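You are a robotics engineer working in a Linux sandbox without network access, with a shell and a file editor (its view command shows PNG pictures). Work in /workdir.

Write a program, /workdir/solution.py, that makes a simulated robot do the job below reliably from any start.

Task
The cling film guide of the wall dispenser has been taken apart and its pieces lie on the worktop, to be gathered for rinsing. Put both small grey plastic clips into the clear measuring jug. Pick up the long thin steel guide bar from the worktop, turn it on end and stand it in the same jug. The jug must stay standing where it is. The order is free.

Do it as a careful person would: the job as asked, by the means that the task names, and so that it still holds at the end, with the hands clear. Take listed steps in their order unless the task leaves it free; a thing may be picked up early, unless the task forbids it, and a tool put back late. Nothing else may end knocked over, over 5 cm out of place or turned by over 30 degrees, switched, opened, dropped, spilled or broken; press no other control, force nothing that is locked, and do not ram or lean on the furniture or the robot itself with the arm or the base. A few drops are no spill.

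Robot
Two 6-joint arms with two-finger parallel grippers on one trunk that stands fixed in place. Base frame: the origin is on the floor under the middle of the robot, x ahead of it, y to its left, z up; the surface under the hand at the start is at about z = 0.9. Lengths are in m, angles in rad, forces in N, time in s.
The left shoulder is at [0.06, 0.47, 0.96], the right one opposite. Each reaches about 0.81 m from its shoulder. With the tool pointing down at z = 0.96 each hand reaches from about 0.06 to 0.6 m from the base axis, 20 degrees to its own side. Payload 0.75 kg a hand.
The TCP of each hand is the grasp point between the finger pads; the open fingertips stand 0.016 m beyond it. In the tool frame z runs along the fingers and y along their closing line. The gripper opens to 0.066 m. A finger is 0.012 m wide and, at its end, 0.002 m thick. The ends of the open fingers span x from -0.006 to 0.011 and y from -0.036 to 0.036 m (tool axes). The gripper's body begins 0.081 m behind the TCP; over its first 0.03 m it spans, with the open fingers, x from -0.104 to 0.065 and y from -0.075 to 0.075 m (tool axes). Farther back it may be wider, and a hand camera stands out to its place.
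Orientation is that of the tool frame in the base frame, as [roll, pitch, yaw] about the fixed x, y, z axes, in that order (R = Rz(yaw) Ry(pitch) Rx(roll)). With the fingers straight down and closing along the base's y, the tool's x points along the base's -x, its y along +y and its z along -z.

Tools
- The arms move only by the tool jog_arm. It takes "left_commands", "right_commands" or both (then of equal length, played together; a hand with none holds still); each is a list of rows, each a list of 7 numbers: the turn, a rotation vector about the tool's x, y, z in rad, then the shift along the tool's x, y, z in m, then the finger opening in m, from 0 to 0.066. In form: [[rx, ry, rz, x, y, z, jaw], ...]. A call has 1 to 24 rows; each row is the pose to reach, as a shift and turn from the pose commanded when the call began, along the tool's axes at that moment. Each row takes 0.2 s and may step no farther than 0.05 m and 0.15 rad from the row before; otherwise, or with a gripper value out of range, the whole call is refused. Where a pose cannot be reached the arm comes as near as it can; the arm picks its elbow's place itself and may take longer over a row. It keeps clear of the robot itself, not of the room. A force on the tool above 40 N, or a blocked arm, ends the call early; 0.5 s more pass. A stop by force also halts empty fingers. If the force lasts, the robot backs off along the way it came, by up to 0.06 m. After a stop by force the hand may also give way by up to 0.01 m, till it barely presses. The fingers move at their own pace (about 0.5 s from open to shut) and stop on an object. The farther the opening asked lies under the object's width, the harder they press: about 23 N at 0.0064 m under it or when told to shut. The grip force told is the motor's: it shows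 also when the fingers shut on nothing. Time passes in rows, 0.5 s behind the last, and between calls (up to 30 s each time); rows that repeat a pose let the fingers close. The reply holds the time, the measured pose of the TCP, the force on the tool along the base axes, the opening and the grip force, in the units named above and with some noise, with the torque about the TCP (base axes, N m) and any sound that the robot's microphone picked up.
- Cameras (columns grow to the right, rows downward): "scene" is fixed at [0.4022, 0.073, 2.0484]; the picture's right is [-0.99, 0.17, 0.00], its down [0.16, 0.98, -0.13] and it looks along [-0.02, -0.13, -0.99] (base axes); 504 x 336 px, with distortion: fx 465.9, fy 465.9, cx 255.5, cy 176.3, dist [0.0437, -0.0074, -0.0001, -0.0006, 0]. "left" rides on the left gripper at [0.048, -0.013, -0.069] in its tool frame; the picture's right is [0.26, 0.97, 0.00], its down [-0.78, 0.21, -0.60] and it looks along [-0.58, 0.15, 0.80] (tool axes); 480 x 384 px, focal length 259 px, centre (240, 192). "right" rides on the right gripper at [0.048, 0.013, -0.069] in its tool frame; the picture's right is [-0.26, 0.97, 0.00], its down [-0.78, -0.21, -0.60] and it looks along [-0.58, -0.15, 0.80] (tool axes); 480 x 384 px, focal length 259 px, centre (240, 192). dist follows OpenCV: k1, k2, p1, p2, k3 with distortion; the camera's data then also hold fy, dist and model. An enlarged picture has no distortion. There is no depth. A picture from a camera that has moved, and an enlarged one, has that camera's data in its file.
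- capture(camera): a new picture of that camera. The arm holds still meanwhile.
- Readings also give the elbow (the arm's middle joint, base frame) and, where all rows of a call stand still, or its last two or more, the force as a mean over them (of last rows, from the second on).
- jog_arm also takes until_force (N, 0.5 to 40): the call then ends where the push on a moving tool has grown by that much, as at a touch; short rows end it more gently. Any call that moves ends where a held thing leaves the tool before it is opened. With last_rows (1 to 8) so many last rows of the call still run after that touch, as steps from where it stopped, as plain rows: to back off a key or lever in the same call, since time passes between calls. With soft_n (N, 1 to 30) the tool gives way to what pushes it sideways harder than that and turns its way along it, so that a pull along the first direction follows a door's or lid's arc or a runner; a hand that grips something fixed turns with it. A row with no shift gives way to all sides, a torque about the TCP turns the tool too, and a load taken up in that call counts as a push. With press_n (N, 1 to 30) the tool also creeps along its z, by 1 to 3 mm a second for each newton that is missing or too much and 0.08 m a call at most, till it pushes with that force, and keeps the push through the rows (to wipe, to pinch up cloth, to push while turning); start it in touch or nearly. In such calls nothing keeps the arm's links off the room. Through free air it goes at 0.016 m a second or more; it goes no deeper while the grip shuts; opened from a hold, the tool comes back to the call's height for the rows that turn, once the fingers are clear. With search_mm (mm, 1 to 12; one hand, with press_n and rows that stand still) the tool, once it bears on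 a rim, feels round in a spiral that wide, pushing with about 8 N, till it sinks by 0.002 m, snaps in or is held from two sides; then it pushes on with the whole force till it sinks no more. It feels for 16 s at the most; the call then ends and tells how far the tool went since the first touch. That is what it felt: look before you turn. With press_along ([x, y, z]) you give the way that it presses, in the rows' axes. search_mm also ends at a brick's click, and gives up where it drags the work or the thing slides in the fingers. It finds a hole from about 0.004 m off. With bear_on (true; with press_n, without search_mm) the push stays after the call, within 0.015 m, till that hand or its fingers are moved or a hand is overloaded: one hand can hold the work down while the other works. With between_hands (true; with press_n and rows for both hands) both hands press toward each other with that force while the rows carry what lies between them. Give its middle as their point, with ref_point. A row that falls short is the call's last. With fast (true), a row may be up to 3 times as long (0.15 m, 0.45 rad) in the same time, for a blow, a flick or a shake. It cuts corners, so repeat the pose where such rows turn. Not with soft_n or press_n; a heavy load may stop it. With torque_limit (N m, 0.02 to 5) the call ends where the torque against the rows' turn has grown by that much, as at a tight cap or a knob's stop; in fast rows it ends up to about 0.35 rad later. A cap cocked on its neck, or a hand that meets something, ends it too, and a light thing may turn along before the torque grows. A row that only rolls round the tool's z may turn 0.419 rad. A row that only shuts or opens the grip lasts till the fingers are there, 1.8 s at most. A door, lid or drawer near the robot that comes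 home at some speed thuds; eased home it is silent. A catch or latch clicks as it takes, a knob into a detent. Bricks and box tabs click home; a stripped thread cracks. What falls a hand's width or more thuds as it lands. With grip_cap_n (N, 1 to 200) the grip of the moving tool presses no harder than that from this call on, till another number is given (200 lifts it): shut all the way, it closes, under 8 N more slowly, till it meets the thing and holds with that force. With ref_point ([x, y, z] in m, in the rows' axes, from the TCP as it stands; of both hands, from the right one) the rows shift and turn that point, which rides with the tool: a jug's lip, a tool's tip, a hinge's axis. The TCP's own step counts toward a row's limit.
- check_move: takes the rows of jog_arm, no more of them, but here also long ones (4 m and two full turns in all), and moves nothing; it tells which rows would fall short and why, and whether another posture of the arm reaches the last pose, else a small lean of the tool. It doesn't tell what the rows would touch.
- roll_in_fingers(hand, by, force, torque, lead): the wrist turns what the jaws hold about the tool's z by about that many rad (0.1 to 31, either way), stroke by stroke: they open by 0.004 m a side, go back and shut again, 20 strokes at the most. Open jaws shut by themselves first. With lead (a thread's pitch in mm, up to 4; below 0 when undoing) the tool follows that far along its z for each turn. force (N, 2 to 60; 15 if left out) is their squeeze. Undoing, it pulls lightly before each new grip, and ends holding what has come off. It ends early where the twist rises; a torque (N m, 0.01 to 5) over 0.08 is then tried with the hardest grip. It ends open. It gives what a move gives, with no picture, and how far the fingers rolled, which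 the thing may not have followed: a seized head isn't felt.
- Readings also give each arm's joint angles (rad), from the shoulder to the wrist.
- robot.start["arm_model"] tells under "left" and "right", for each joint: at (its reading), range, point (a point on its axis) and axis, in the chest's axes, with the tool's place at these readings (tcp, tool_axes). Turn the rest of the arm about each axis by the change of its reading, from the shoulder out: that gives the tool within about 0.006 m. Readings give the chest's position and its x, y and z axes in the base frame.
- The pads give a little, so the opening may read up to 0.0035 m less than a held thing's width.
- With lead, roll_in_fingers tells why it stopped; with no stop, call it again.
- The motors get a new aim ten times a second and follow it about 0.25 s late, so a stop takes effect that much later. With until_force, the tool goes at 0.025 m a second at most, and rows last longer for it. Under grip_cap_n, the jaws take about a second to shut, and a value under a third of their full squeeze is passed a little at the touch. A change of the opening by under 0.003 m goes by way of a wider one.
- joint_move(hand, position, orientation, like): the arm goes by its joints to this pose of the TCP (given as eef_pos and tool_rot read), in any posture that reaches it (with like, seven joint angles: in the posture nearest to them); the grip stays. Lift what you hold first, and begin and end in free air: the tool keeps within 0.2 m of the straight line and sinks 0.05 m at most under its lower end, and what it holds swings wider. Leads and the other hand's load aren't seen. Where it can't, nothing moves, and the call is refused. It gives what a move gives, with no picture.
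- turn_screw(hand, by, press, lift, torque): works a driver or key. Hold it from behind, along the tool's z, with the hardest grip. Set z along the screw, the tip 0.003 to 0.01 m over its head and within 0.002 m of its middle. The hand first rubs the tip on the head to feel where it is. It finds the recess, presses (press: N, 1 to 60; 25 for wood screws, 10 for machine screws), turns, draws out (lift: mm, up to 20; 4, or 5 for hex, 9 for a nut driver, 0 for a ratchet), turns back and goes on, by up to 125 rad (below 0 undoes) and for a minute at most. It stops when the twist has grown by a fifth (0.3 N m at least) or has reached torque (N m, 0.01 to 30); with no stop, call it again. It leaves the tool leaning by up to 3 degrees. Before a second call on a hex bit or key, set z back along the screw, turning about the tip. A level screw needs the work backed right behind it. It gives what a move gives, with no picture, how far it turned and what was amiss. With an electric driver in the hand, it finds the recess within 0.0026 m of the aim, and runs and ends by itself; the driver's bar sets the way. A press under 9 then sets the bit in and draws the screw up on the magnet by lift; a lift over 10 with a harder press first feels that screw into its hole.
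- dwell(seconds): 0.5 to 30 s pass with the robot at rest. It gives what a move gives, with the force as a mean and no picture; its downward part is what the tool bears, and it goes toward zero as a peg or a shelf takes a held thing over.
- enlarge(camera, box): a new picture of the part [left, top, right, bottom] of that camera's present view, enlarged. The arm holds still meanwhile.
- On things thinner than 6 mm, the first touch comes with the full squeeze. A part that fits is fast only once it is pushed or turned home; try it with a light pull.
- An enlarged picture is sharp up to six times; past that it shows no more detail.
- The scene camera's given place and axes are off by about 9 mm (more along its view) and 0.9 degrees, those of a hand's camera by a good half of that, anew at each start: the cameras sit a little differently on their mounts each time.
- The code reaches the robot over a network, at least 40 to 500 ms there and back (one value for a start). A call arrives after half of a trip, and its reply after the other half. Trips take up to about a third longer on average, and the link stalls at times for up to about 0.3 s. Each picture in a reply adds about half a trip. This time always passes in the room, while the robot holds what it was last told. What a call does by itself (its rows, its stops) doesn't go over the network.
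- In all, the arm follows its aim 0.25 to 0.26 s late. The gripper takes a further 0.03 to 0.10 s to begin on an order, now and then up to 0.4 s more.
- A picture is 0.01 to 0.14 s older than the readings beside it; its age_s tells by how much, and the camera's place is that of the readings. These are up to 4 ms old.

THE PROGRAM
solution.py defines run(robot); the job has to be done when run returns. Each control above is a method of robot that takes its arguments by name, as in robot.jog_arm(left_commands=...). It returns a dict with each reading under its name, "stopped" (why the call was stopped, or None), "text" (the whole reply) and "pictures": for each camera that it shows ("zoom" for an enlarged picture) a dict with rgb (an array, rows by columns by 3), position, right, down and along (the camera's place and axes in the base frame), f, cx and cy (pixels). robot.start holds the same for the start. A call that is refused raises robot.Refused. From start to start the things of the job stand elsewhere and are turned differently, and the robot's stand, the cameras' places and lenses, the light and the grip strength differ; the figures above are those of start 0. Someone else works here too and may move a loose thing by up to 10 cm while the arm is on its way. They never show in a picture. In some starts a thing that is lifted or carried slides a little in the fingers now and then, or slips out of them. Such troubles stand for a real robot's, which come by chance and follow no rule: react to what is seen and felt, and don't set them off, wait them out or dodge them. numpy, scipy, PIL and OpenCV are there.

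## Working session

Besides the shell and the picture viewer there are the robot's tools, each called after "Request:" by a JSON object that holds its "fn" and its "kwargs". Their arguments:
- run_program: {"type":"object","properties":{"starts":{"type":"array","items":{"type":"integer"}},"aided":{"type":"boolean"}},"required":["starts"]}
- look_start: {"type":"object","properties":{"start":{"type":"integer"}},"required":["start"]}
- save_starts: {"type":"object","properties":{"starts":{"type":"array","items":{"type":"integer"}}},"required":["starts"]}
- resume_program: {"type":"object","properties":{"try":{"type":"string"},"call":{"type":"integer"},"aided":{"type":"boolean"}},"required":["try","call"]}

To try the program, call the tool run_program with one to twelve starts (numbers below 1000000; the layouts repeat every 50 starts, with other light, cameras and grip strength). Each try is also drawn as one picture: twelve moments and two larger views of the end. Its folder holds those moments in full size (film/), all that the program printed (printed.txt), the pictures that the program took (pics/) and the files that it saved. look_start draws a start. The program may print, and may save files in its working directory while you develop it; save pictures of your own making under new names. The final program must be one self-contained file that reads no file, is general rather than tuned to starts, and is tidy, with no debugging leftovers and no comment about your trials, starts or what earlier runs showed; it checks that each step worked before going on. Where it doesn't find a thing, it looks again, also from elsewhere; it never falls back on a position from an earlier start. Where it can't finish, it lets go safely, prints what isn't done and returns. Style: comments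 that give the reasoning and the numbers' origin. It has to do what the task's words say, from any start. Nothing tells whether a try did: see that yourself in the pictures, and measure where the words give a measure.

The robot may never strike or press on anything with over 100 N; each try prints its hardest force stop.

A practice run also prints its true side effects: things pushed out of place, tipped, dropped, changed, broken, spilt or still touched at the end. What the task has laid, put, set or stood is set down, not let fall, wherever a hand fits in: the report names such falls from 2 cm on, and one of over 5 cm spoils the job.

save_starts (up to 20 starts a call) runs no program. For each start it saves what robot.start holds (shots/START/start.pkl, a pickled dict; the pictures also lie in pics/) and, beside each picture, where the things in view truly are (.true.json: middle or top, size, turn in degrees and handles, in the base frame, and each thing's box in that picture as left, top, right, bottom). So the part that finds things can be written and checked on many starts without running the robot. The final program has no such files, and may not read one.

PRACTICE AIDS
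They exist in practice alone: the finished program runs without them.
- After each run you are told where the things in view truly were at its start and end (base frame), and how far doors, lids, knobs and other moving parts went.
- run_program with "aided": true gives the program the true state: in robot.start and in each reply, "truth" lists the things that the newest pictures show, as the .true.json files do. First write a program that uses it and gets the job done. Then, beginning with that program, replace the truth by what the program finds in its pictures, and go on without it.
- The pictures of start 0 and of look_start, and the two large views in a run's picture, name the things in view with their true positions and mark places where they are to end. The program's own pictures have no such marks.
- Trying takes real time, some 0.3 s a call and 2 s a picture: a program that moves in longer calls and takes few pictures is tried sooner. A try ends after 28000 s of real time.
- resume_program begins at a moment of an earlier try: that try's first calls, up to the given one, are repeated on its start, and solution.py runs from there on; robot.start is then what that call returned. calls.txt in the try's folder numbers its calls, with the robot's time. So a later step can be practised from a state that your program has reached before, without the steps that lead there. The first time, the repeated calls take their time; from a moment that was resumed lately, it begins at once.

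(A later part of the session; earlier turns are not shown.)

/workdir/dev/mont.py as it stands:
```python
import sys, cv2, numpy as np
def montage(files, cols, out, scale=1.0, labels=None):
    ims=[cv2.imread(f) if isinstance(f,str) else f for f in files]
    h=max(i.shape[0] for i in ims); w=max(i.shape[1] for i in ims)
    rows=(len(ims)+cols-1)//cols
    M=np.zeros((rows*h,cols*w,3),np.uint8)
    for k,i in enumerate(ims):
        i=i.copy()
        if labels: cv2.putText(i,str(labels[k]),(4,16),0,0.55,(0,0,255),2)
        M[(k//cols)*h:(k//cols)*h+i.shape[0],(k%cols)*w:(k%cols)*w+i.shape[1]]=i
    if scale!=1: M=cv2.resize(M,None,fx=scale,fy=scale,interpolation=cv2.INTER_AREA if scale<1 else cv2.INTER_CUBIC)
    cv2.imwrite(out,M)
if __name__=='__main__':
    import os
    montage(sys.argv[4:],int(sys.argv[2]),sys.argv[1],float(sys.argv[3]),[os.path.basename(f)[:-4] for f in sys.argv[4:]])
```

View /workdir/dev/m.png

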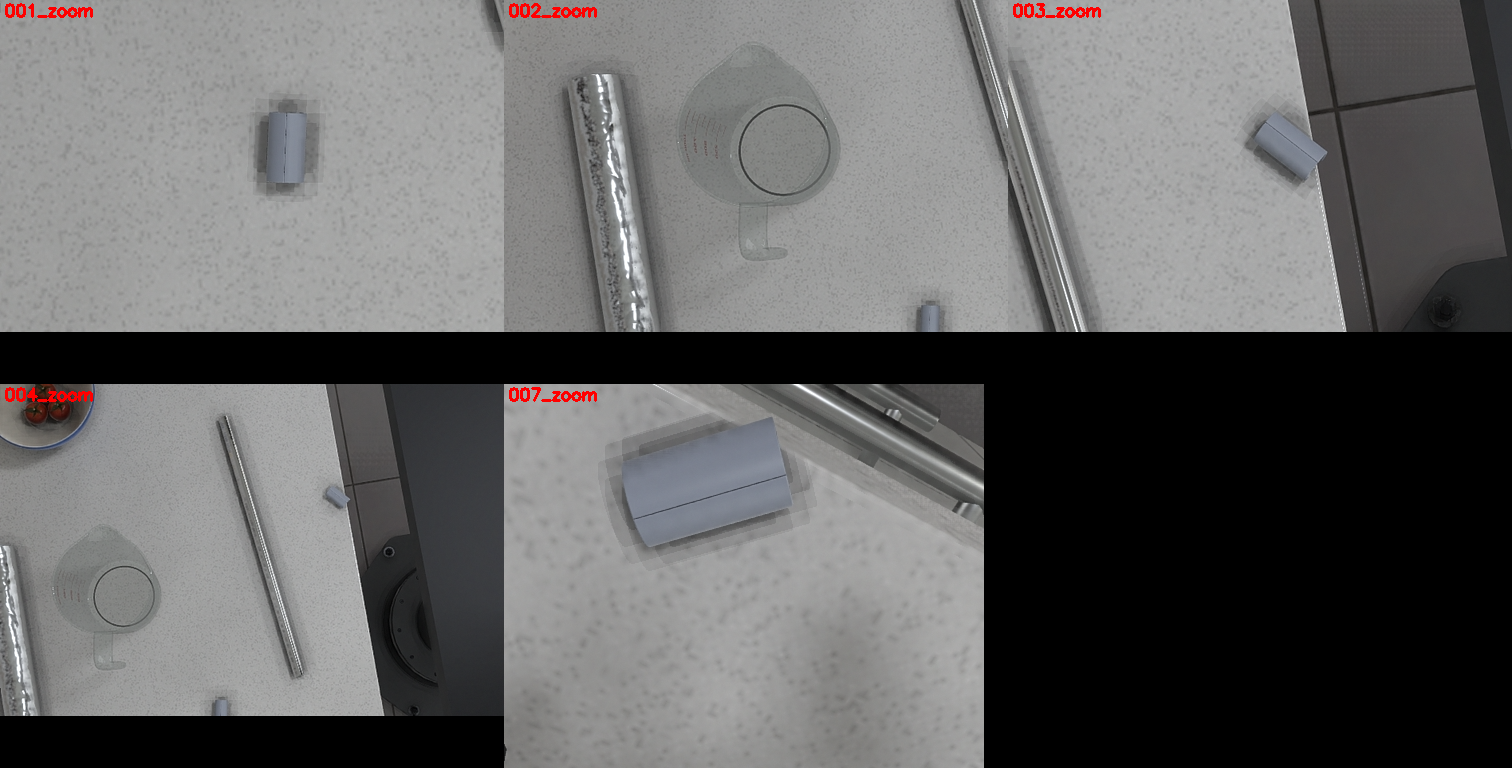

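```bash
cd /workdir; python3 dev/mont.py dev/m.png 3 1 runs/003_start0/pics/006_right.png runs/003_start0/pics/009_right.png runs/003_start0/pics/010_scene.png; cat runs/003_start0/pics/006_right.json runs/003_start0/pics/009_right.json runs/003_start0/pics/007_zoom.json
```

```text
{"position": [0.2466, -0.1816, 1.0692], "right": [-0.429, 0.9032, -0.0099], "down": [0.7269, 0.3517, 0.5898], "along": [0.5361, 0.2458, -0.8075], "f": 258.7, "cx": 240.0, "cy": 192.0, "age_s": 0.031}{"position": [0.2465, -0.1813, 1.0293], "right": [-0.4293, 0.9031, -0.0075], "down": [0.7261, 0.3501, 0.5919], "along": [0.5371, 0.2487, -0.806], "f": 258.7, "cx": 240.0, "cy": 192.0, "age_s": 0.029}{"position": [0.2465, -0.1815, 1.0691], "right": [-0.4291, 0.9032, -0.0099], "down": [0.7269, 0.3519, 0.5897], "along": [0.536, 0.2458, -0.8076], "f": 776.0, "cx": 240.0, "cy": 396.0, "age_s": 0.034}
```

View /workdir/dev/m.png

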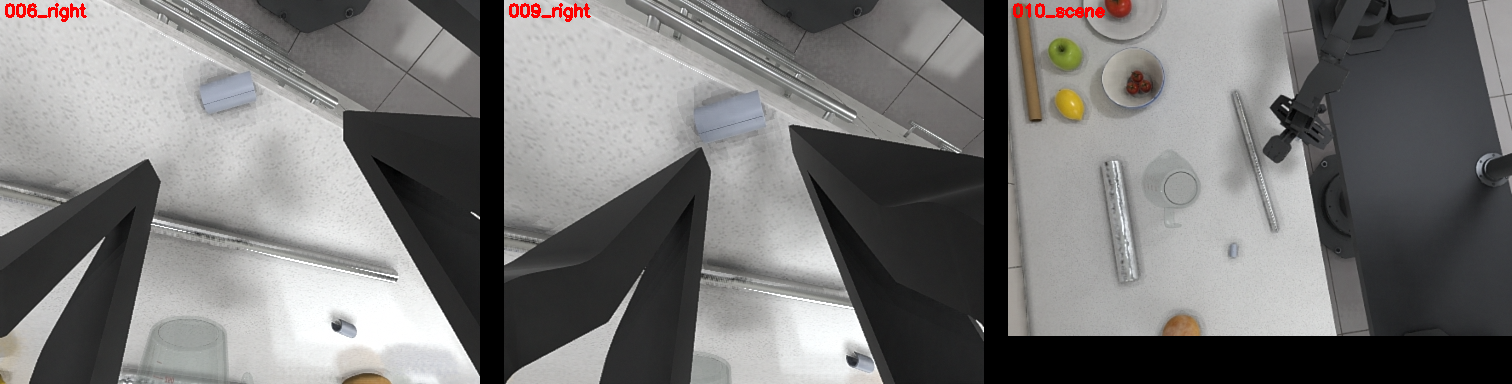

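View /workdir/runs/003_start0/film.png

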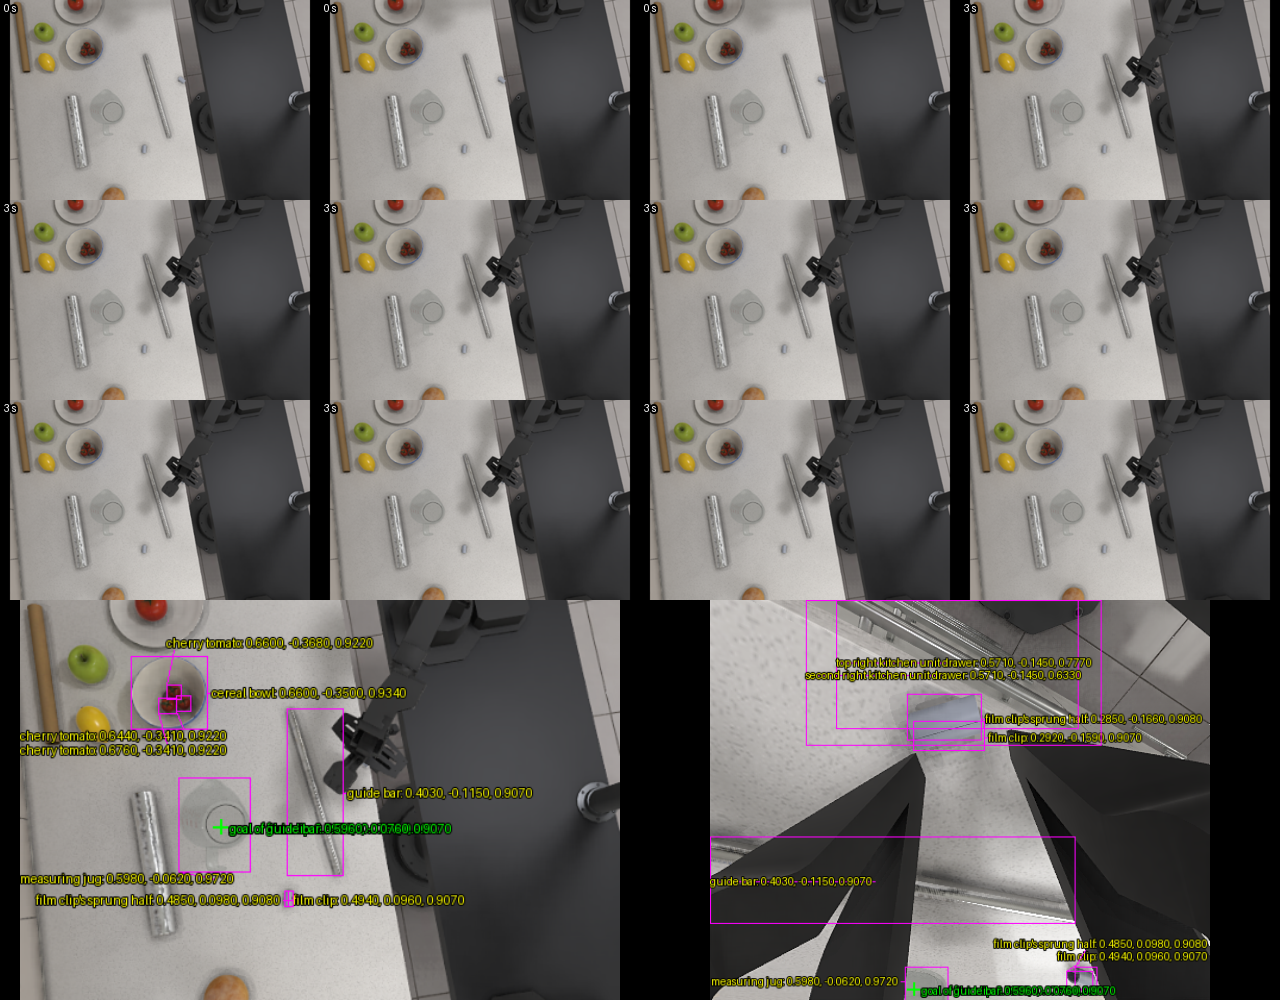

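```bash
cd /workdir; python3 - <<'E'
import pickle, numpy as np
from scipy.spatial.transform import Rotation as Ro
for i in range(0,40,3):
    s=pickle.load(open(f'shots/{i}/start.pkl','rb'))
    out=[i]
    for h in('left','right'):
        p=s['pictures'][h]; R=Ro.from_euler('xyz',s[h+'_tool_rot']).as_matrix()
        out+=[np.round(R.T@(p['position']-s[h+'_eef_pos']),4),np.round(R.T@p['along'],2),p['f'],p.get('dist'),p['rgb'].shape]
    print(*out, s['pictures']['scene']['rgb'].shape, np.round(s['pictures']['scene'].get('dist'),3), s['arm_model']['left']['point'][1], s['chest position'])
E
cat > dev/base.py <<'E'
import numpy as np, cv2, pickle
from scipy.spatial.transform import Rotation as Rot
UP=np.array([0,0,1.])
def unit(v): v=np.asarray(v,float); return v/np.linalg.norm(v)
def rotvec(v): return Rot.from_rotvec(v).as_matrix()
def frame(z,x):
    z=unit(z); x=unit(x-(x@z)*z); return np.column_stack([x,np.cross(z,x),z])
class Log:
    def __init__(s,robot):
        s.r=robot; s.start=robot.start; s.Refused=robot.Refused; s.log=[('start',{},s.strip(robot.start))]
    def strip(s,r):
        d=dict(r); d['pictures']={c:{k:v for k,v in p.items() if k!='rgb'} for c,p in r.get('pictures',{}).items()}; return d
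    def __getattr__(s,n):
        f=getattr(s.r,n)
        def g(**k):
            r=f(**k); s.log.append((n,k,s.strip(r))); return r
        return g
    def save(s): pickle.dump(s.log,open('log.pkl','wb'))
class Arm:
    def __init__(s,robot,h):
        s.robot=robot; s.h=h; s.r=robot.start; s.jaw=0.066
        s.shoulder=np.array(robot.start['arm_model'][h]['point'][1])+robot.start['chest position']
    @property
    def p(s): return np.array(s.r[s.h+'_eef_pos'])
    @property
    def R(s): return Rot.from_euler('xyz',s.r[s.h+'_tool_rot']).as_matrix()
    def go(s,p=None,R=None,jaw=None,step=0.03,turn=0.12,**k):
        p=s.p if p is None else np.asarray(p,float); R=s.R if R is None else R
        if jaw is not None: s.jaw=jaw
        while True:
            d=s.R.T@(p-s.p); w=Rot.from_matrix(s.R.T@R).as_rotvec()
            n=max(1,int(np.ceil(max(np.linalg.norm(d)/step,np.linalg.norm(w)/turn))))
            rows=[[*(w*i/n),*(d*i/n),s.jaw] for i in range(1,min(n,24)+1)]
            s.r=s.robot.jog_arm(**{s.h+'_commands':[[float(x) for x in r] for r in rows]},**k)
            if n<=24 or s.r['stopped']: return s.r['stopped']
    def grip(s,jaw,**k):
        s.jaw=jaw; s.r=s.robot.jog_arm(**{s.h+'_commands':[[0,0,0,0,0,0,jaw]]*3},**k); return s.r[s.h+'_gripper_width']
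    def st(s,t=''):
        print(t,np.round(s.p,4),'F',s.r[s.h+'_ft_force'],'T',s.r[s.h+'_torque'],'w',s.r[s.h+'_gripper_width'],s.r[s.h+'_grip_force'],'q',s.r[s.h+'_joint angles'],s.r['stopped'],[l for l in s.r['text'].split('\n') if 'sound' in l or 'heard' in l])
def things(r,name): return [o for o in r['truth'] if o['name']==name]
def proj(p, X):
    d=np.asarray(X)-p['position']; z=d@p['along']
    return np.array([p['cx']+p['f']*(d@p['right'])/z, p['cy']+p['f']*(d@p['down'])/z])
def zoom(robot,X,w,cam='scene',pic=None):
    u=proj(pic or robot.start['pictures']['scene'],X)
    return robot.enlarge(camera=cam,box=[int(max(0,u[0]-w*1.5)),int(max(0,u[1]-w)),int(min(504,u[0]+w*1.5)),int(min(336,u[1]+w))])
E
cat > dev/exp2.py <<'E'
def run(robot):
    robot=Log(robot)
    try: main(robot)
    finally: robot.save()
def main(robot):
    s=robot.start
    a=Arm(robot,'right')
    jug=things(s,'measuring jug')[0]; yaw=np.radians(jug['yaw'])
    J=np.array(jug['centre'])-0.014*np.array([np.cos(yaw),np.sin(yaw),0]); J[2]=0.9
    for X in ([0.3,-0.15,0.9],[0.45,-0.15,0.9],[0.3,0.05,0.9],[0.45,0.05,0.9],[0.6,-0.15,0.9],[0.6,0.05,0.9]): zoom(robot,X,45)
    c=min(things(s,'film clip'),key=lambda o:o['centre'][1]); yaw=np.radians(c['yaw'])
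    C=np.array(c['centre'])+0.004*np.array([np.sin(yaw),-np.cos(yaw),0]); ax=np.array([np.cos(yaw),np.sin(yaw),0])
    if ax@(a.shoulder-C)<0: ax=-ax
    R=frame(-UP,ax)
    a.go([C[0],C[1],1.05],R,0.04); robot.capture(camera='right')
    a.go([C[0],C[1],0.95],R); robot.capture(camera='right'); a.st('hover')
    a.go([C[0],C[1],0.93],R); robot.capture(camera='right'); a.st('hover')
    a.go([C[0],C[1],0.905],R,step=0.003,until_force=4); a.st('touch'); robot.capture(camera='right')
    a.go(a.p+[0,0,0.003]); a.st('up')
    a.grip(0); a.st('grip'); robot.capture(camera='right')
    a.go(a.p+[0,0,0.2]); a.st('lift'); robot.capture(camera='right')
    o=unit((J-a.shoulder)*[1,1,0]); t=np.radians(35)
    R=frame(o*np.sin(t)-UP*np.cos(t),-o)
    a.go(J+[0,0,0.2]-0.02*o,R); a.st('over'); robot.capture(camera='right'); zoom(robot,J+[0,0,.1],60)
    a.go(J+[0,0,0.135]+0.01*o,R,step=0.01); a.st('in'); robot.capture(camera='right'); zoom(robot,J+[0,0,.1],60)
    a.grip(0.03); a.st('open'); robot.capture(camera='right')
    a.go(J+[0,0,0.22]-0.03*o,R); robot.capture(camera='right')
    # bar
    b=things(s,'guide bar')[0]; yaw=np.radians(b['yaw']); B=np.array(b['centre']); ax=np.array([np.cos(yaw),np.sin(yaw),0])
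    if ax@(a.shoulder-B)<0: ax=-ax
    t=np.radians(25); R=frame(-ax*np.sin(t)-UP*np.cos(t),ax); G=B+ax*0.02
    a.go([G[0],G[1],1.12],R,0.05); robot.capture(camera='right')
    a.go([G[0],G[1],0.96],R); robot.capture(camera='right')
    a.go([G[0],G[1],0.93],R)
    a.go([G[0],G[1],0.90],R,step=0.003,until_force=4); a.st('touch')
    a.go(a.p+[0,0,0.002]); a.grip(0); a.st('grip'); robot.capture(camera='right')
    a.go(a.p+[0,0,0.03],step=0.01); a.st('lift'); robot.capture(camera='right')
    a.go([G[0],G[1],1.22],R); a.st('lift'); robot.capture(camera='right'); r=robot.capture(camera='scene'); print(things(r,'guide bar'))
    o2=rotvec(UP*-0.5)@o
    R2=frame(o2*np.cos(t)-UP*np.sin(t),UP)
    print(np.degrees(Rot.from_matrix(R.T@R2).as_rotvec()))
    a.go([G[0]+0.03,G[1]-0.03,1.29],R2); a.st('turned'); robot.capture(camera='right'); r=robot.capture(camera='scene'); print(things(r,'guide bar'))
    a.go(J+[0,0,0.39],R2); a.st('over'); robot.capture(camera='right'); r=zoom(robot,J+[0,0,.2],100); print(things(r,'guide bar'))
    a.go(J+[0,0,0.25],R2); a.st('in'); robot.capture(camera='right'); r=zoom(robot,J+[0,0,.2],100); print(things(r,'guide bar'))
    a.go(J+[0,0,0.19],R2,step=0.003,until_force=3); a.st('touch'); robot.capture(camera='right'); r=zoom(robot,J+[0,0,.2],100); print(things(r,'guide bar'))
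    a.grip(0.02); a.st('loose'); robot.capture(camera='right'); r=zoom(robot,J+[0,0,.2],100); print(things(r,'guide bar'),things(r,'measuring jug'))
    a.grip(0.06); a.go(a.p-0.08*R2[:,2]); a.st('away');robot.capture(camera='right')
    robot.dwell(seconds=3); r=zoom(robot,J+[0,0,.2],100); print(things(r,'guide bar'),things(r,'measuring jug'))
E
cat dev/base.py dev/exp2.py > solution.py
```

```text
0 [ 0.0479 -0.0122 -0.0692] [-0.58  0.15  0.8 ] 258.7 None (384, 480, 3) [ 0.0475  0.0127 -0.0699] [-0.58 -0.15  0.8 ] 258.7 None (384, 480, 3) (336, 504, 3) [ 0.044 -0.007 -0.    -0.001  0.   ] [0.06, 0.47, 0.0] [-0.0001, -0.0001, 0.96]
3 [ 0.0491 -0.0128 -0.0685] [-0.58  0.15  0.8 ] 258.7 None (384, 480, 3) [ 0.0478  0.0126 -0.0699] [-0.58 -0.15  0.8 ] 258.7 None (384, 480, 3) (336, 504, 3) [ 0.044 -0.007 -0.    -0.001  0.   ] [0.06, 0.47, 0.0] [-0.0001, 0.0001, 0.96]
6 [ 0.0474 -0.0125 -0.0693] [-0.58  0.15  0.8 ] 258.7 None (384, 480, 3) [ 0.0476  0.0128 -0.0697] [-0.58 -0.15  0.8 ] 258.7 None (384, 480, 3) (336, 504, 3) [ 0.044 -0.007 -0.    -0.001  0.   ] [0.06, 0.47, 0.0] [0.0, 0.0001, 0.9601]
9 [ 0.0471 -0.0129 -0.0691] [-0.58  0.15  0.8 ] 258.7 None (384, 480, 3) [ 0.0467  0.0123 -0.0685] [-0.58 -0.15  0.8 ] 258.7 None (384, 480, 3) (336, 504, 3) [ 0.044 -0.007 -0.    -0.001  0.   ] [0.06, 0.47, 0.0] [0.0001, 0.0001, 0.96]
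12 [ 0.0478 -0.0132 -0.0695] [-0.58  0.15  0.8 ] 258.7 None (384, 480, 3) [ 0.0479  0.0126 -0.0702] [-0.58 -0.15  0.8 ] 258.7 None (384, 480, 3) (336, 504, 3) [ 0.044 -0.007 -0.    -0.001  0.   ] [0.06, 0.47, 0.0] [-0.0001, -0.0, 0.96]
15 [ 0.0479 -0.0129 -0.0693] [-0.58  0.15  0.8 ] 258.7 None (384, 480, 3) [ 0.0478  0.0124 -0.07  ] [-0.58 -0.15  0.8 ] 258.7 None (384, 480, 3) (336, 504, 3) [ 0.044 -0.007 -0.    -0.001  0.   ] [0.06, 0.47, 0.0] [0.0, 0.0, 0.96]
18 [ 0.0477 -0.0122 -0.0694] [-0.58  0.15  0.8 ] 258.7 None (384, 480, 3) [ 0.0478  0.0124 -0.07  ] [-0.58 -0.15  0.8 ] 258.7 None (384, 480, 3) (336, 504, 3) [ 0.044 -0.007 -0.    -0.001  0.   ] [0.06, 0.47, 0.0] [-0.0001, -0.0001, 0.9602]
21 [ 0.0475 -0.0126 -0.0695] [-0.58  0.15  0.8 ] 258.7 None (384, 480, 3) [ 0.0478  0.0126 -0.0703] [-0.58 -0.15  0.8 ] 258.7 None (384, 480, 3) (336, 504, 3) [ 0.044 -0.007 -0.    -0.001  0.   ] [0.06, 0.47, 0.0] [0.0001, -0.0, 0.9603]
24 [ 0.0481 -0.0123 -0.0694] [-0.58  0.15  0.8 ] 258.7 None (384, 480, 3) [ 0.0475  0.0124 -0.0698] [-0.58 -0.15  0.8 ] 258.7 None (384, 480, 3) (336, 504, 3) [ 0.044 -0.007 -0.    -0.001  0.   ] [0.06, 0.47, 0.0] [0.0, 0.0001, 0.96]
27 [ 0.0477 -0.013  -0.0694] [-0.58  0.16  0.8 ] 258.7 None (384, 480, 3) [ 0.0477  0.0132 -0.0699] [-0.58 -0.15  0.8 ] 258.7 None (384, 480, 3) (336, 504, 3) [ 0.044 -0.007 -0.    -0.001  0.   ] [0.06, 0.47, 0.0] [0.0, -0.0001, 0.9601]
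30 [ 0.0473 -0.0129 -0.0692] [-0.58  0.15  0.8 ] 258.7 None (384, 480, 3) [ 0.048   0.0126 -0.0696] [-0.58 -0.15  0.8 ] 258.7 None (384, 480, 3) (336, 504, 3) [ 0.044 -0.007 -0.    -0.001  0.   ] [0.06, 0.47, 0.0] [-0.0, -0.0, 0.9601]
33 [ 0.0473 -0.0123 -0.0693] [-0.58  0.15  0.8 ] 258.7 None (384, 480, 3) [ 0.0477  0.0125 -0.0703] [-0.58 -0.15  0.8 ] 258.7 None (384, 480, 3) (336, 504, 3) [ 0.044 -0.007 -0.    -0.001  0.   ] [0.06, 0.47, 0.0] [-0.0001, -0.0002, 0.9598]
36 [ 0.0483 -0.0126 -0.069 ] [-0.58  0.15  0.8 ] 258.7 None (384, 480, 3) [ 0.048   0.0126 -0.07  ] [-0.58 -0.15  0.8 ] 258.7 None (384, 480, 3) (336, 504, 3) [ 0.044 -0.007 -0.    -0.001  0.   ] [0.06, 0.47, 0.0] [-0.0001, 0.0002, 0.9601]
39 [ 0.0484 -0.0124 -0.0694] [-0.58  0.15  0.8 ] 258.7 None (384, 480, 3) [ 0.0478  0.0127 -0.07  ] [-0.58 -0.15  0.8 ] 258.7 None (384, 480, 3) (336, 504, 3) [ 0.044 -0.007 -0.    -0.001  0.   ] [0.06, 0.47, 0.0] [0.0001, -0.0001, 0.96]
```

Request:
{"fn": "run_program", "kwargs": {"starts": [0], "aided": true}}

```text
start 0: the program ran to its end; ended at 51 s after 63 calls; force stops 0; side effects: guide bar was dropped, not set down; picture: runs/004_start0/film.png
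truly, at the start (base frame, m): film clip middle [0.494, 0.096, 0.907], turned -101.0 degrees; measuring jug middle [0.598, -0.062, 0.972], turned 81.0 degrees; film clip middle [0.292, -0.159, 0.907], turned -48.0 degrees; guide bar middle [0.403, -0.115, 0.907], turned -83.0 degrees; lid middle [0.64, 0.45, 0.959], turned -84.0 degrees; film clip's sprung half middle [0.285, -0.166, 0.908], turned to -6.0 degrees (shut -6.0, open 28.0); food box middle [0.64, 0.45, 0.93], turned -84.0 degrees; cherry tomato middle [0.644, -0.341, 0.922], turned -10.0 degrees; cherry tomato middle [0.66, -0.368, 0.922], turned -90.0 degrees; cereal bowl middle [0.66, -0.35, 0.934], turned -90.0 degrees
truly, at the end (base frame, m): film clip middle [0.494, 0.096, 0.907], turned -101.0 degrees; measuring jug middle [0.598, -0.062, 0.972], turned 81.0 degrees; film clip middle [0.62, -0.046, 0.91], turned 150.0 degrees; guide bar middle [0.399, -0.121, 0.907], turned -79.0 degrees; lid middle [0.64, 0.45, 0.959], turned -84.0 degrees; food box middle [0.64, 0.45, 0.93], turned -84.0 degrees; film clip's sprung half middle [0.485, 0.098, 0.908], turned to -6.0 degrees (shut -6.0, open 28.0); film clip's sprung half middle [0.615, -0.054, 0.912], turned to -6.0 degrees (shut -6.0, open 28.0)
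truly, parts that move: film clip's sprung half turns from -6 (shut) to 28 (open) degrees: -6 at the start, -6 to -6 on the way, -6 at the end; film clip's sprung half turns from -6 (shut) to 28 (open) degrees: -6 at the start, -6 to -6 on the way, -6 at the end; film clip's sprung half turns from -6 (shut) to 28 (open) degrees: -6 at the start, -6 to -6 on the way, -6 at the end; film clip's sprung half turns from -6 (shut) to 28 (open) degrees: -6.1 at the start, -6.1 to -6.1 on the way, -6.1 at the end; film clip's sprung half turns from -6 (shut) to 28 (open) degrees: -6.1 at the start, -6.1 to -6.1 on the way, -6.1 at the end; film clip's sprung half turns from -6 (shut) to 28 (open) degrees: -6.1 at the start, -6.1 to -6.1 on the way, -6.1 at the end; film clip's sprung half turns from -6 (shut) to 28 (open) degrees: -6.1 at the start, -6.1 to -6.1 on the way, -6.1 at the end; dispenser lid turns from 0 (shut) to 102 (open) degrees: 101.7 at the start, 101.7 to 101.7 on the way, 101.7 at the end
q [0.616, 0.546, 0.0, 0.243, 0.436, 2.049, -0.829] None []
[{'name': 'guide bar', 'centre': [0.394, -0.118, 1.217], 'size': [0.367, 0.014, 0.014], 'yaw': -81.0, 'tilt': 3, 'foot_top_z': [1.201, 1.232]}]
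[ 33.75814079  68.95238028 -92.74972955]
turned [ 0.3992 -0.1413  1.2171] F [-7.7, -5.4, -5.7] T [0.26, -0.3, -0.17] w 0.0129 22.9 q [0.616, 0.543, 0.0, 0.25, 0.422, 2.053, -0.841] None []
[{'name': 'guide bar', 'centre': [0.396, -0.119, 1.206], 'size': [0.367, 0.014, 0.014], 'yaw': -81.0, 'tilt': 1, 'foot_top_z': [1.196, 1.215]}]
over [ 0.4007 -0.1402  1.2127] F [1.1, 1.0, 1.4] T [-0.3, 0.33, 0.13] w 0.0129 23.2 q [0.616, 0.567, 0.0, 0.218, 0.428, 2.072, -0.841] None []
[{'name': 'guide bar', 'centre': [0.397, -0.118, 1.206], 'size': [0.367, 0.014, 0.014], 'yaw': -80.0, 'tilt': 1, 'foot_top_z': [1.197, 1.216]}]
in [ 0.4018 -0.1416  1.2113] F [-5.3, -3.8, -4.2] T [0.29, -0.2, -0.13] w 0.0129 23.3 q [0.618, 0.559, 0.0, 0.236, 0.412, 2.068, -0.853] None []
[{'name': 'guide bar', 'centre': [0.397, -0.12, 1.207], 'size': [0.367, 0.014, 0.014], 'yaw': -80.0, 'tilt': 1, 'foot_top_z': [1.199, 1.215]}]
touch [ 0.4031 -0.1414  1.2112] F [-3.5, -2.0, -2.5] T [0.26, -0.29, -0.09] w 0.0129 22.7 q [0.63, 0.562, 0.0, 0.222, 0.368, 2.07, -0.899] stopped in row 4 (right hand): the force on the tool changed by as much as was asked; the commanded pose now lies on the row's line, as far along as the tool got []
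[{'name': 'guide bar', 'centre': [0.4, -0.12, 1.205], 'size': [0.367, 0.014, 0.014], 'yaw': -79.0, 'tilt': 3, 'foot_top_z': [1.194, 1.217]}]
loose [ 0.4067 -0.138   1.2027] F [4.8, 4.1, -0.7] T [-0.23, 0.33, 0.12] w 0.0196 0.1 q [0.63, 0.583, 0.0, 0.216, 0.374, 2.07, -0.894] None ['heard: thud']
[{'name': 'guide bar', 'centre': [0.399, -0.121, 0.907], 'size': [0.367, 0.014, 0.014], 'yaw': -79.0, 'tilt': 3, 'foot_top_z': [0.9, 0.914]}] [{'name': 'measuring jug', 'centre': [0.598, -0.062, 0.972], 'size': [0.173, 0.12, 0.145], 'yaw': 81.0, 'tilt': 0, 'foot_top_z': [0.9, 1.045], 'handles': [[0.611, 0.018, 0.98]]}]
away [ 0.3363 -0.1491  1.2345] F [13.5, 10.1, 11.1] T [0.3, -0.16, -0.02] w 0.0598 0.2 q [0.721, 0.243, 0.0, 0.677, 0.321, 1.936, -0.874] None []
[{'name': 'guide bar', 'centre': [0.399, -0.121, 0.907], 'size': [0.367, 0.014, 0.014], 'yaw': -79.0, 'tilt': 3, 'foot_top_z': [0.9, 0.914]}] [{'name': 'measuring jug', 'centre': [0.598, -0.062, 0.972], 'size': [0.173, 0.12, 0.145], 'yaw': 81.0, 'tilt': 0, 'foot_top_z': [0.9, 1.045], 'handles': [[0.611, 0.018, 0.98]]}]
```

```bash
cd /workdir; head -14 runs/004_start0/printed.txt | cut -c1-260; ls runs/004_start0/pics/*.png | xargs -n1 basename | tr '\n' ' '; python3 - <<'E'
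import pickle
L=pickle.load(open('runs/004_start0/log.pkl','rb'))
for i,(n,k,r) in enumerate(L):
    if n=='jog_arm' and i>38 and i<48: print(i,len(k['right_commands']),[l for l in r['text'].split('\n') if not l.startswith(('left_','right_','chest','time'))], [x for x in r if x not in L[0][2]])
E
python3 dev/mont.py dev/m.png 4 0.8 $(ls runs/004_start0/pics/*right.png | sed -n '2,13p')
```

```text
hover [ 0.2917 -0.1554  0.9574] F [2.9, 3.2, 6.3] T [-0.34, 0.13, 0.01] w 0.04 0.1 q [0.937, 0.141, 0.0, 1.74, -0.005, 1.241, -1.37] None []
hover [ 0.2875 -0.1609  0.9299] F [2.4, 2.6, 5.7] T [-0.36, 0.12, 0.03] w 0.04 0.0 q [0.937, 0.161, 0.0, 1.812, -0.003, 1.164, -1.372] None []
touch [ 0.2871 -0.1616  0.9156] F [-5.3, -5.2, -3.6] T [0.36, -0.36, 0.03] w 0.0402 0.6 q [0.934, 0.182, 0.0, 1.833, 0.003, 1.129, -1.382] stopped in row 7 (right hand): the force on the tool changed by as much as was asked; the commanded pose now lies on the 
up [ 0.286  -0.1637  0.9165] F [-8.6, -9.5, -4.2] T [0.28, -0.34, 0.07] w 0.0401 0.0 q [0.932, 0.183, 0.0, 1.829, 0.003, 1.148, -1.382] None []
grip [ 0.2861 -0.1637  0.9169] F [-6.2, -9.0, 0.0] T [0.35, -0.21, 0.02] w 0.0153 23.3 q [0.932, 0.183, 0.0, 1.827, 0.003, 1.152, -1.377] None []
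lift [ 0.2869 -0.1642  1.1131] F [-5.4, -9.0, -11.3] T [0.29, -0.15, 0.02] w 0.0153 23.1 q [0.93, 0.108, 0.0, 1.258, 0.003, 1.798, -1.377] None []
over [ 0.5624 -0.0906  1.0999] F [-3.1, -2.5, -0.2] T [-0.24, 0.34, 0.07] w 0.0153 23.4 q [0.635, 0.803, 0.0, 0.274, 0.038, 1.492, -0.091] None []
in [ 0.5957 -0.0756  1.0465] F [4.6, 3.4, 0.4] T [-0.2, 0.37, 0.08] w 0.0153 23.0 q [0.634, 0.934, 0.0, 0.227, 0.003, 1.377, -0.017] None []
open [ 0.5946 -0.0759  1.0511] F [-7.4, -5.1, -1.3] T [0.28, -0.3, 0.03] w 0.0302 0.1 q [0.634, 0.92, 0.0, 0.239, 0.007, 1.372, -0.017] None ['heard: thud']
touch [ 0.4037 -0.1337  0.9162] F [-5.9, -3.8, -3.2] T [0.22, -0.28, -0.22] w 0.0498 0.1 q [0.62, 0.358, 0.0, 1.637, 0.466, 0.979, -1.299] stopped in row 7 (right hand): the force on the tool changed by as much as was asked; the commanded pose now lies on the 
grip [ 0.3995 -0.1346  0.9161] F [-6.6, -4.4, -0.5] T [0.13, -0.05, -0.06] w 0.0129 22.6 q [0.623, 0.358, 0.0, 1.634, 0.457, 1.002, -1.288] None []
lift [ 0.399  -0.1353  0.9334] F [-2.5, -2.2, -9.9] T [0.23, -0.26, -0.18] w 0.0129 23.3 q [0.623, 0.346, 0.0, 1.587, 0.435, 1.077, -1.246] None []
lift [ 0.3985 -0.1385  1.2178] F [-1.1, 1.5, -0.5] T [0.23, -0.35, -0.18] w 0.0129 22.9 q [0.616, 0.546, 0.0, 0.243, 0.436, 2.049, -0.829] None []
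[{'name': 'guide bar', 'centre': [0.394, -0.118, 1.217], 'size': [0.367, 0.014, 0.014], 'yaw': -81.0, 'tilt': 3, 'foot_top_z': [1.201, 1.232]}]
000_left.png 000_right.png 000_scene.png 001_zoom.png 002_zoom.png 003_zoom.png 004_zoom.png 005_zoom.png 006_zoom.png 009_right.png 011_right.png 013_right.png 015_right.png 019_right.png 021_right.png 024_right.png 025_zoom.png 027_right.png 028_zoom.png 030_right.png 033_right.png 035_right.png 037_right.png 043_right.png 046_right.png 048_right.png 049_scene.png 051_right.png 052_scene.png 054_right.png 055_zoom.png 057_right.png 058_zoom.png 060_right.png 061_zoom.png 064_right.png 065_zoom.png 068_right.png 071_zoom.png 39 4 ["right joints allow a turn about the tool's z of: [4.189, -1.745]"] ["right joints allow a turn about the tool's z of"]
41 10 ['right hand out of reach, approached as far as the arm can: row 10 (row 10: the arm is stretched; short by 0.021 m and 0.0 rad)', "right joints allow a turn about the tool's z of: [3.84, -2.269]"] ['right hand out of reach, approached as far as the arm can', "right joints allow a turn about the tool's z of"]
44 18 ['right hand out of reach, approached as far as the arm can: row 1 (row 1: the arm is stretched; short by 0.005 m and 0.105 rad)', "right joints allow a turn about the tool's z of: [3.84, -2.269]"] ['right hand out of reach, approached as far as the arm can', "right joints allow a turn about the tool's z of"]
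47 18 ['right hand out of reach, approached as far as the arm can: row 1 (row 1: the arm is stretched; short by 0.013 m and 0.105 rad)', "right joints allow a turn about the tool's z of: [3.84, -2.094]"] ['right hand out of reach, approached as far as the arm can', "right joints allow a turn about the tool's z of"]
```

View /workdir/dev/m.png

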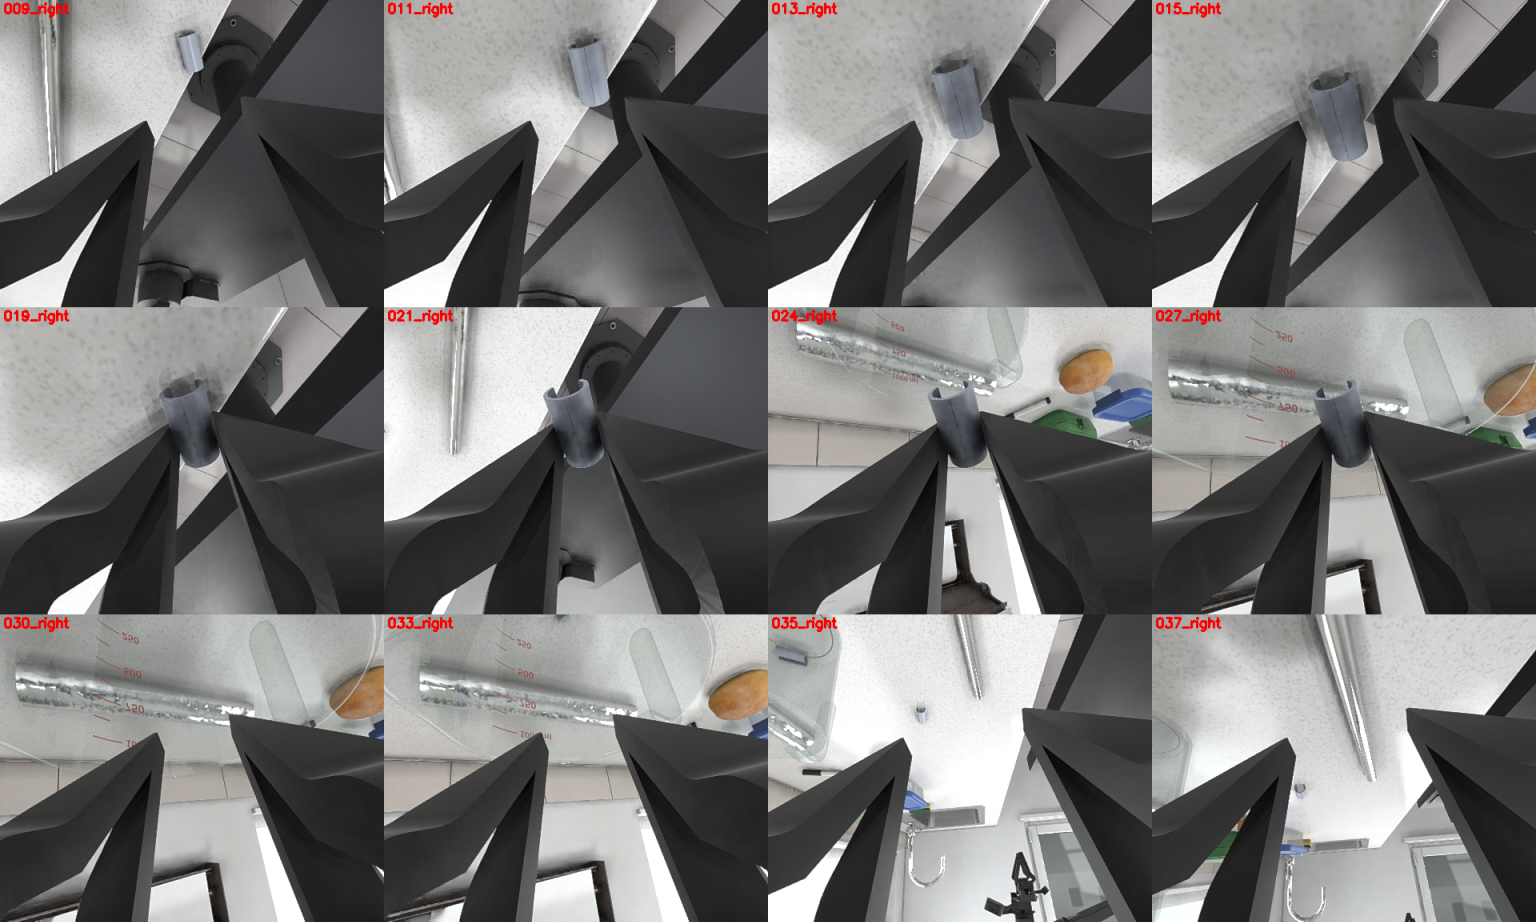

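```bash
cd /workdir; cat > dev/util.py <<'E'
import json, cv2, numpy as np, glob, os, pickle
from scipy.spatial.transform import Rotation as Rot
def load(f):
    p={k:(np.array(v) if isinstance(v,list) else v) for k,v in json.load(open(f[:-4]+'.json')).items()}
    p['rgb']=cv2.imread(f)[:,:,::-1].copy(); return p
def axes(p): return np.column_stack([p['right'],p['down'],p['along']])
def onplane(p,uv,z):
    uv=np.atleast_2d(uv); d=np.column_stack([(uv[:,0]-p['cx'])/p['f'],(uv[:,1]-p['cy'])/p['f'],np.ones(len(uv))])@axes(p).T
    return p['position']+d*((z-p['position'][2])/d[:,2])[:,None]
def ortho(p,x0,x1,y0,y1,res,z=0.9):
    X,Y=np.meshgrid(np.arange(x0,x1,res),np.arange(y0,y1,res),indexing='ij')
    c=(np.stack([X,Y,np.full_like(X,z)],-1)-p['position'])@axes(p)
    u=p['cx']+p['f']*c[...,0]/c[...,2]; v=p['cy']+p['f']*c[...,1]/c[...,2]
    ok=(c[...,2]>0)&(u>0)&(v>0)&(u<p['rgb'].shape[1]-1)&(v<p['rgb'].shape[0]-1)
    return cv2.remap(p['rgb'],u.astype('f4'),v.astype('f4'),cv2.INTER_LINEAR)*ok[...,None].astype('u1'),ok
E
cat > dev/t1.py <<'E'
import sys; sys.path.insert(0,'dev')
from util import *
d='runs/004_start0/pics/'
res=0.0005;B=(0.2,0.7,-0.3,0.2)
M=None
for i in range(1,7):
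    o,ok=ortho(load(d+'%03d_zoom.png'%i),*B,res)
    M=o if M is None else np.where(ok[...,None],o,M)
def prep(o):
    g=cv2.cvtColor(o,cv2.COLOR_RGB2GRAY).astype('f4'); h=cv2.GaussianBlur(g,(0,0),1)/(cv2.GaussianBlur(g,(0,0),6)+5)
    return np.clip(128+(h-0.97)*1500,0,255).astype('u1')
sift=cv2.SIFT_create(contrastThreshold=0.02)
k0,d0=sift.detectAndCompute(prep(M),None); print(len(k0))
for n in (9,11,13,15,21,35,37,43):
    p=load(d+'%03d_right.png'%n); o,ok=ortho(p,*B,res)
    k1,d1=sift.detectAndCompute(prep(o),cv2.erode(ok.astype('u1'),np.ones((9,9))))
    m=cv2.BFMatcher().knnMatch(d1,d0,k=2); m=[a for a,b in m if a.distance<0.9*b.distance and np.hypot(*np.subtract(k1[a.queryIdx].pt,k0[a.trainIdx].pt))<120]
    if len(m)<8: print(n,len(k1),len(m)); continue
    a=np.array([k1[x.queryIdx].pt for x in m]); b=np.array([k0[x.trainIdx].pt for x in m])
    W=lambda a:np.column_stack([B[0]+a[:,1]*res,B[2]+a[:,0]*res,np.full(len(a),.9)])
    c=(W(a)-p['position'])@axes(p); uv=c[:,:2]/c[:,2:]
    ok,rv,t,inl=cv2.solvePnPRansac(W(b),uv,np.eye(3),None,reprojectionError=2/259,flags=cv2.SOLVEPNP_IPPE)
    if not ok: print(n,'fail');continue
    rv,t=cv2.solvePnPRefineLM(W(b)[inl[:,0]],uv[inl[:,0]],np.eye(3),None,rv,t)
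    R=cv2.Rodrigues(rv)[0].T; pos=-R@t[:,0]
    print(n,len(k1),len(m),len(inl),np.round((pos-p['position'])*1000,1),np.round(np.degrees(Rot.from_matrix(R@axes(p).T).as_rotvec()),2))
    if n==9: cv2.imwrite('dev/m.png',np.hstack([prep(M),prep(o)])[::,:,][:800])
E
python3 dev/t1.py
```

```text
29422
9 6247 866 82 [-10.6   7.1  -2.3] [0.87 1.52 1.82]
11 4351 416 22 [10.5  5.3  5.1] [-0.88 10.33  4.5 ]
13 3011 203 12 [4.1 8.2 7.7] [-3.84  9.72  5.14]
15 2303 125 17 [-17.8   3.9  -5.6] [ 0.26 -1.4   0.71]
21 8136 1246 68 [ -5.1 -19.5 -15.6] [7.31 2.37 1.58]
35 8682 1097 54 [  4.8 340.    2.4] [-61.2    1.9    2.53]
37 7599 877 32 [-10.6  -2.8  -7.1] [ 4.28 -1.69 -0.08]
43 5186 88 16 [-91.9 144.7  12.9] [-88.61 -52.78  -5.8 ]
```

```bash
cd /workdir; d=runs/004_start0/pics; python3 dev/mont.py dev/m.png 4 0.8 $d/043_right.png $d/046_right.png $d/048_right.png $d/049_scene.png $d/025_zoom.png $d/028_zoom.png $d/055_zoom.png $d/071_zoom.png
```

```text
(no output)
```

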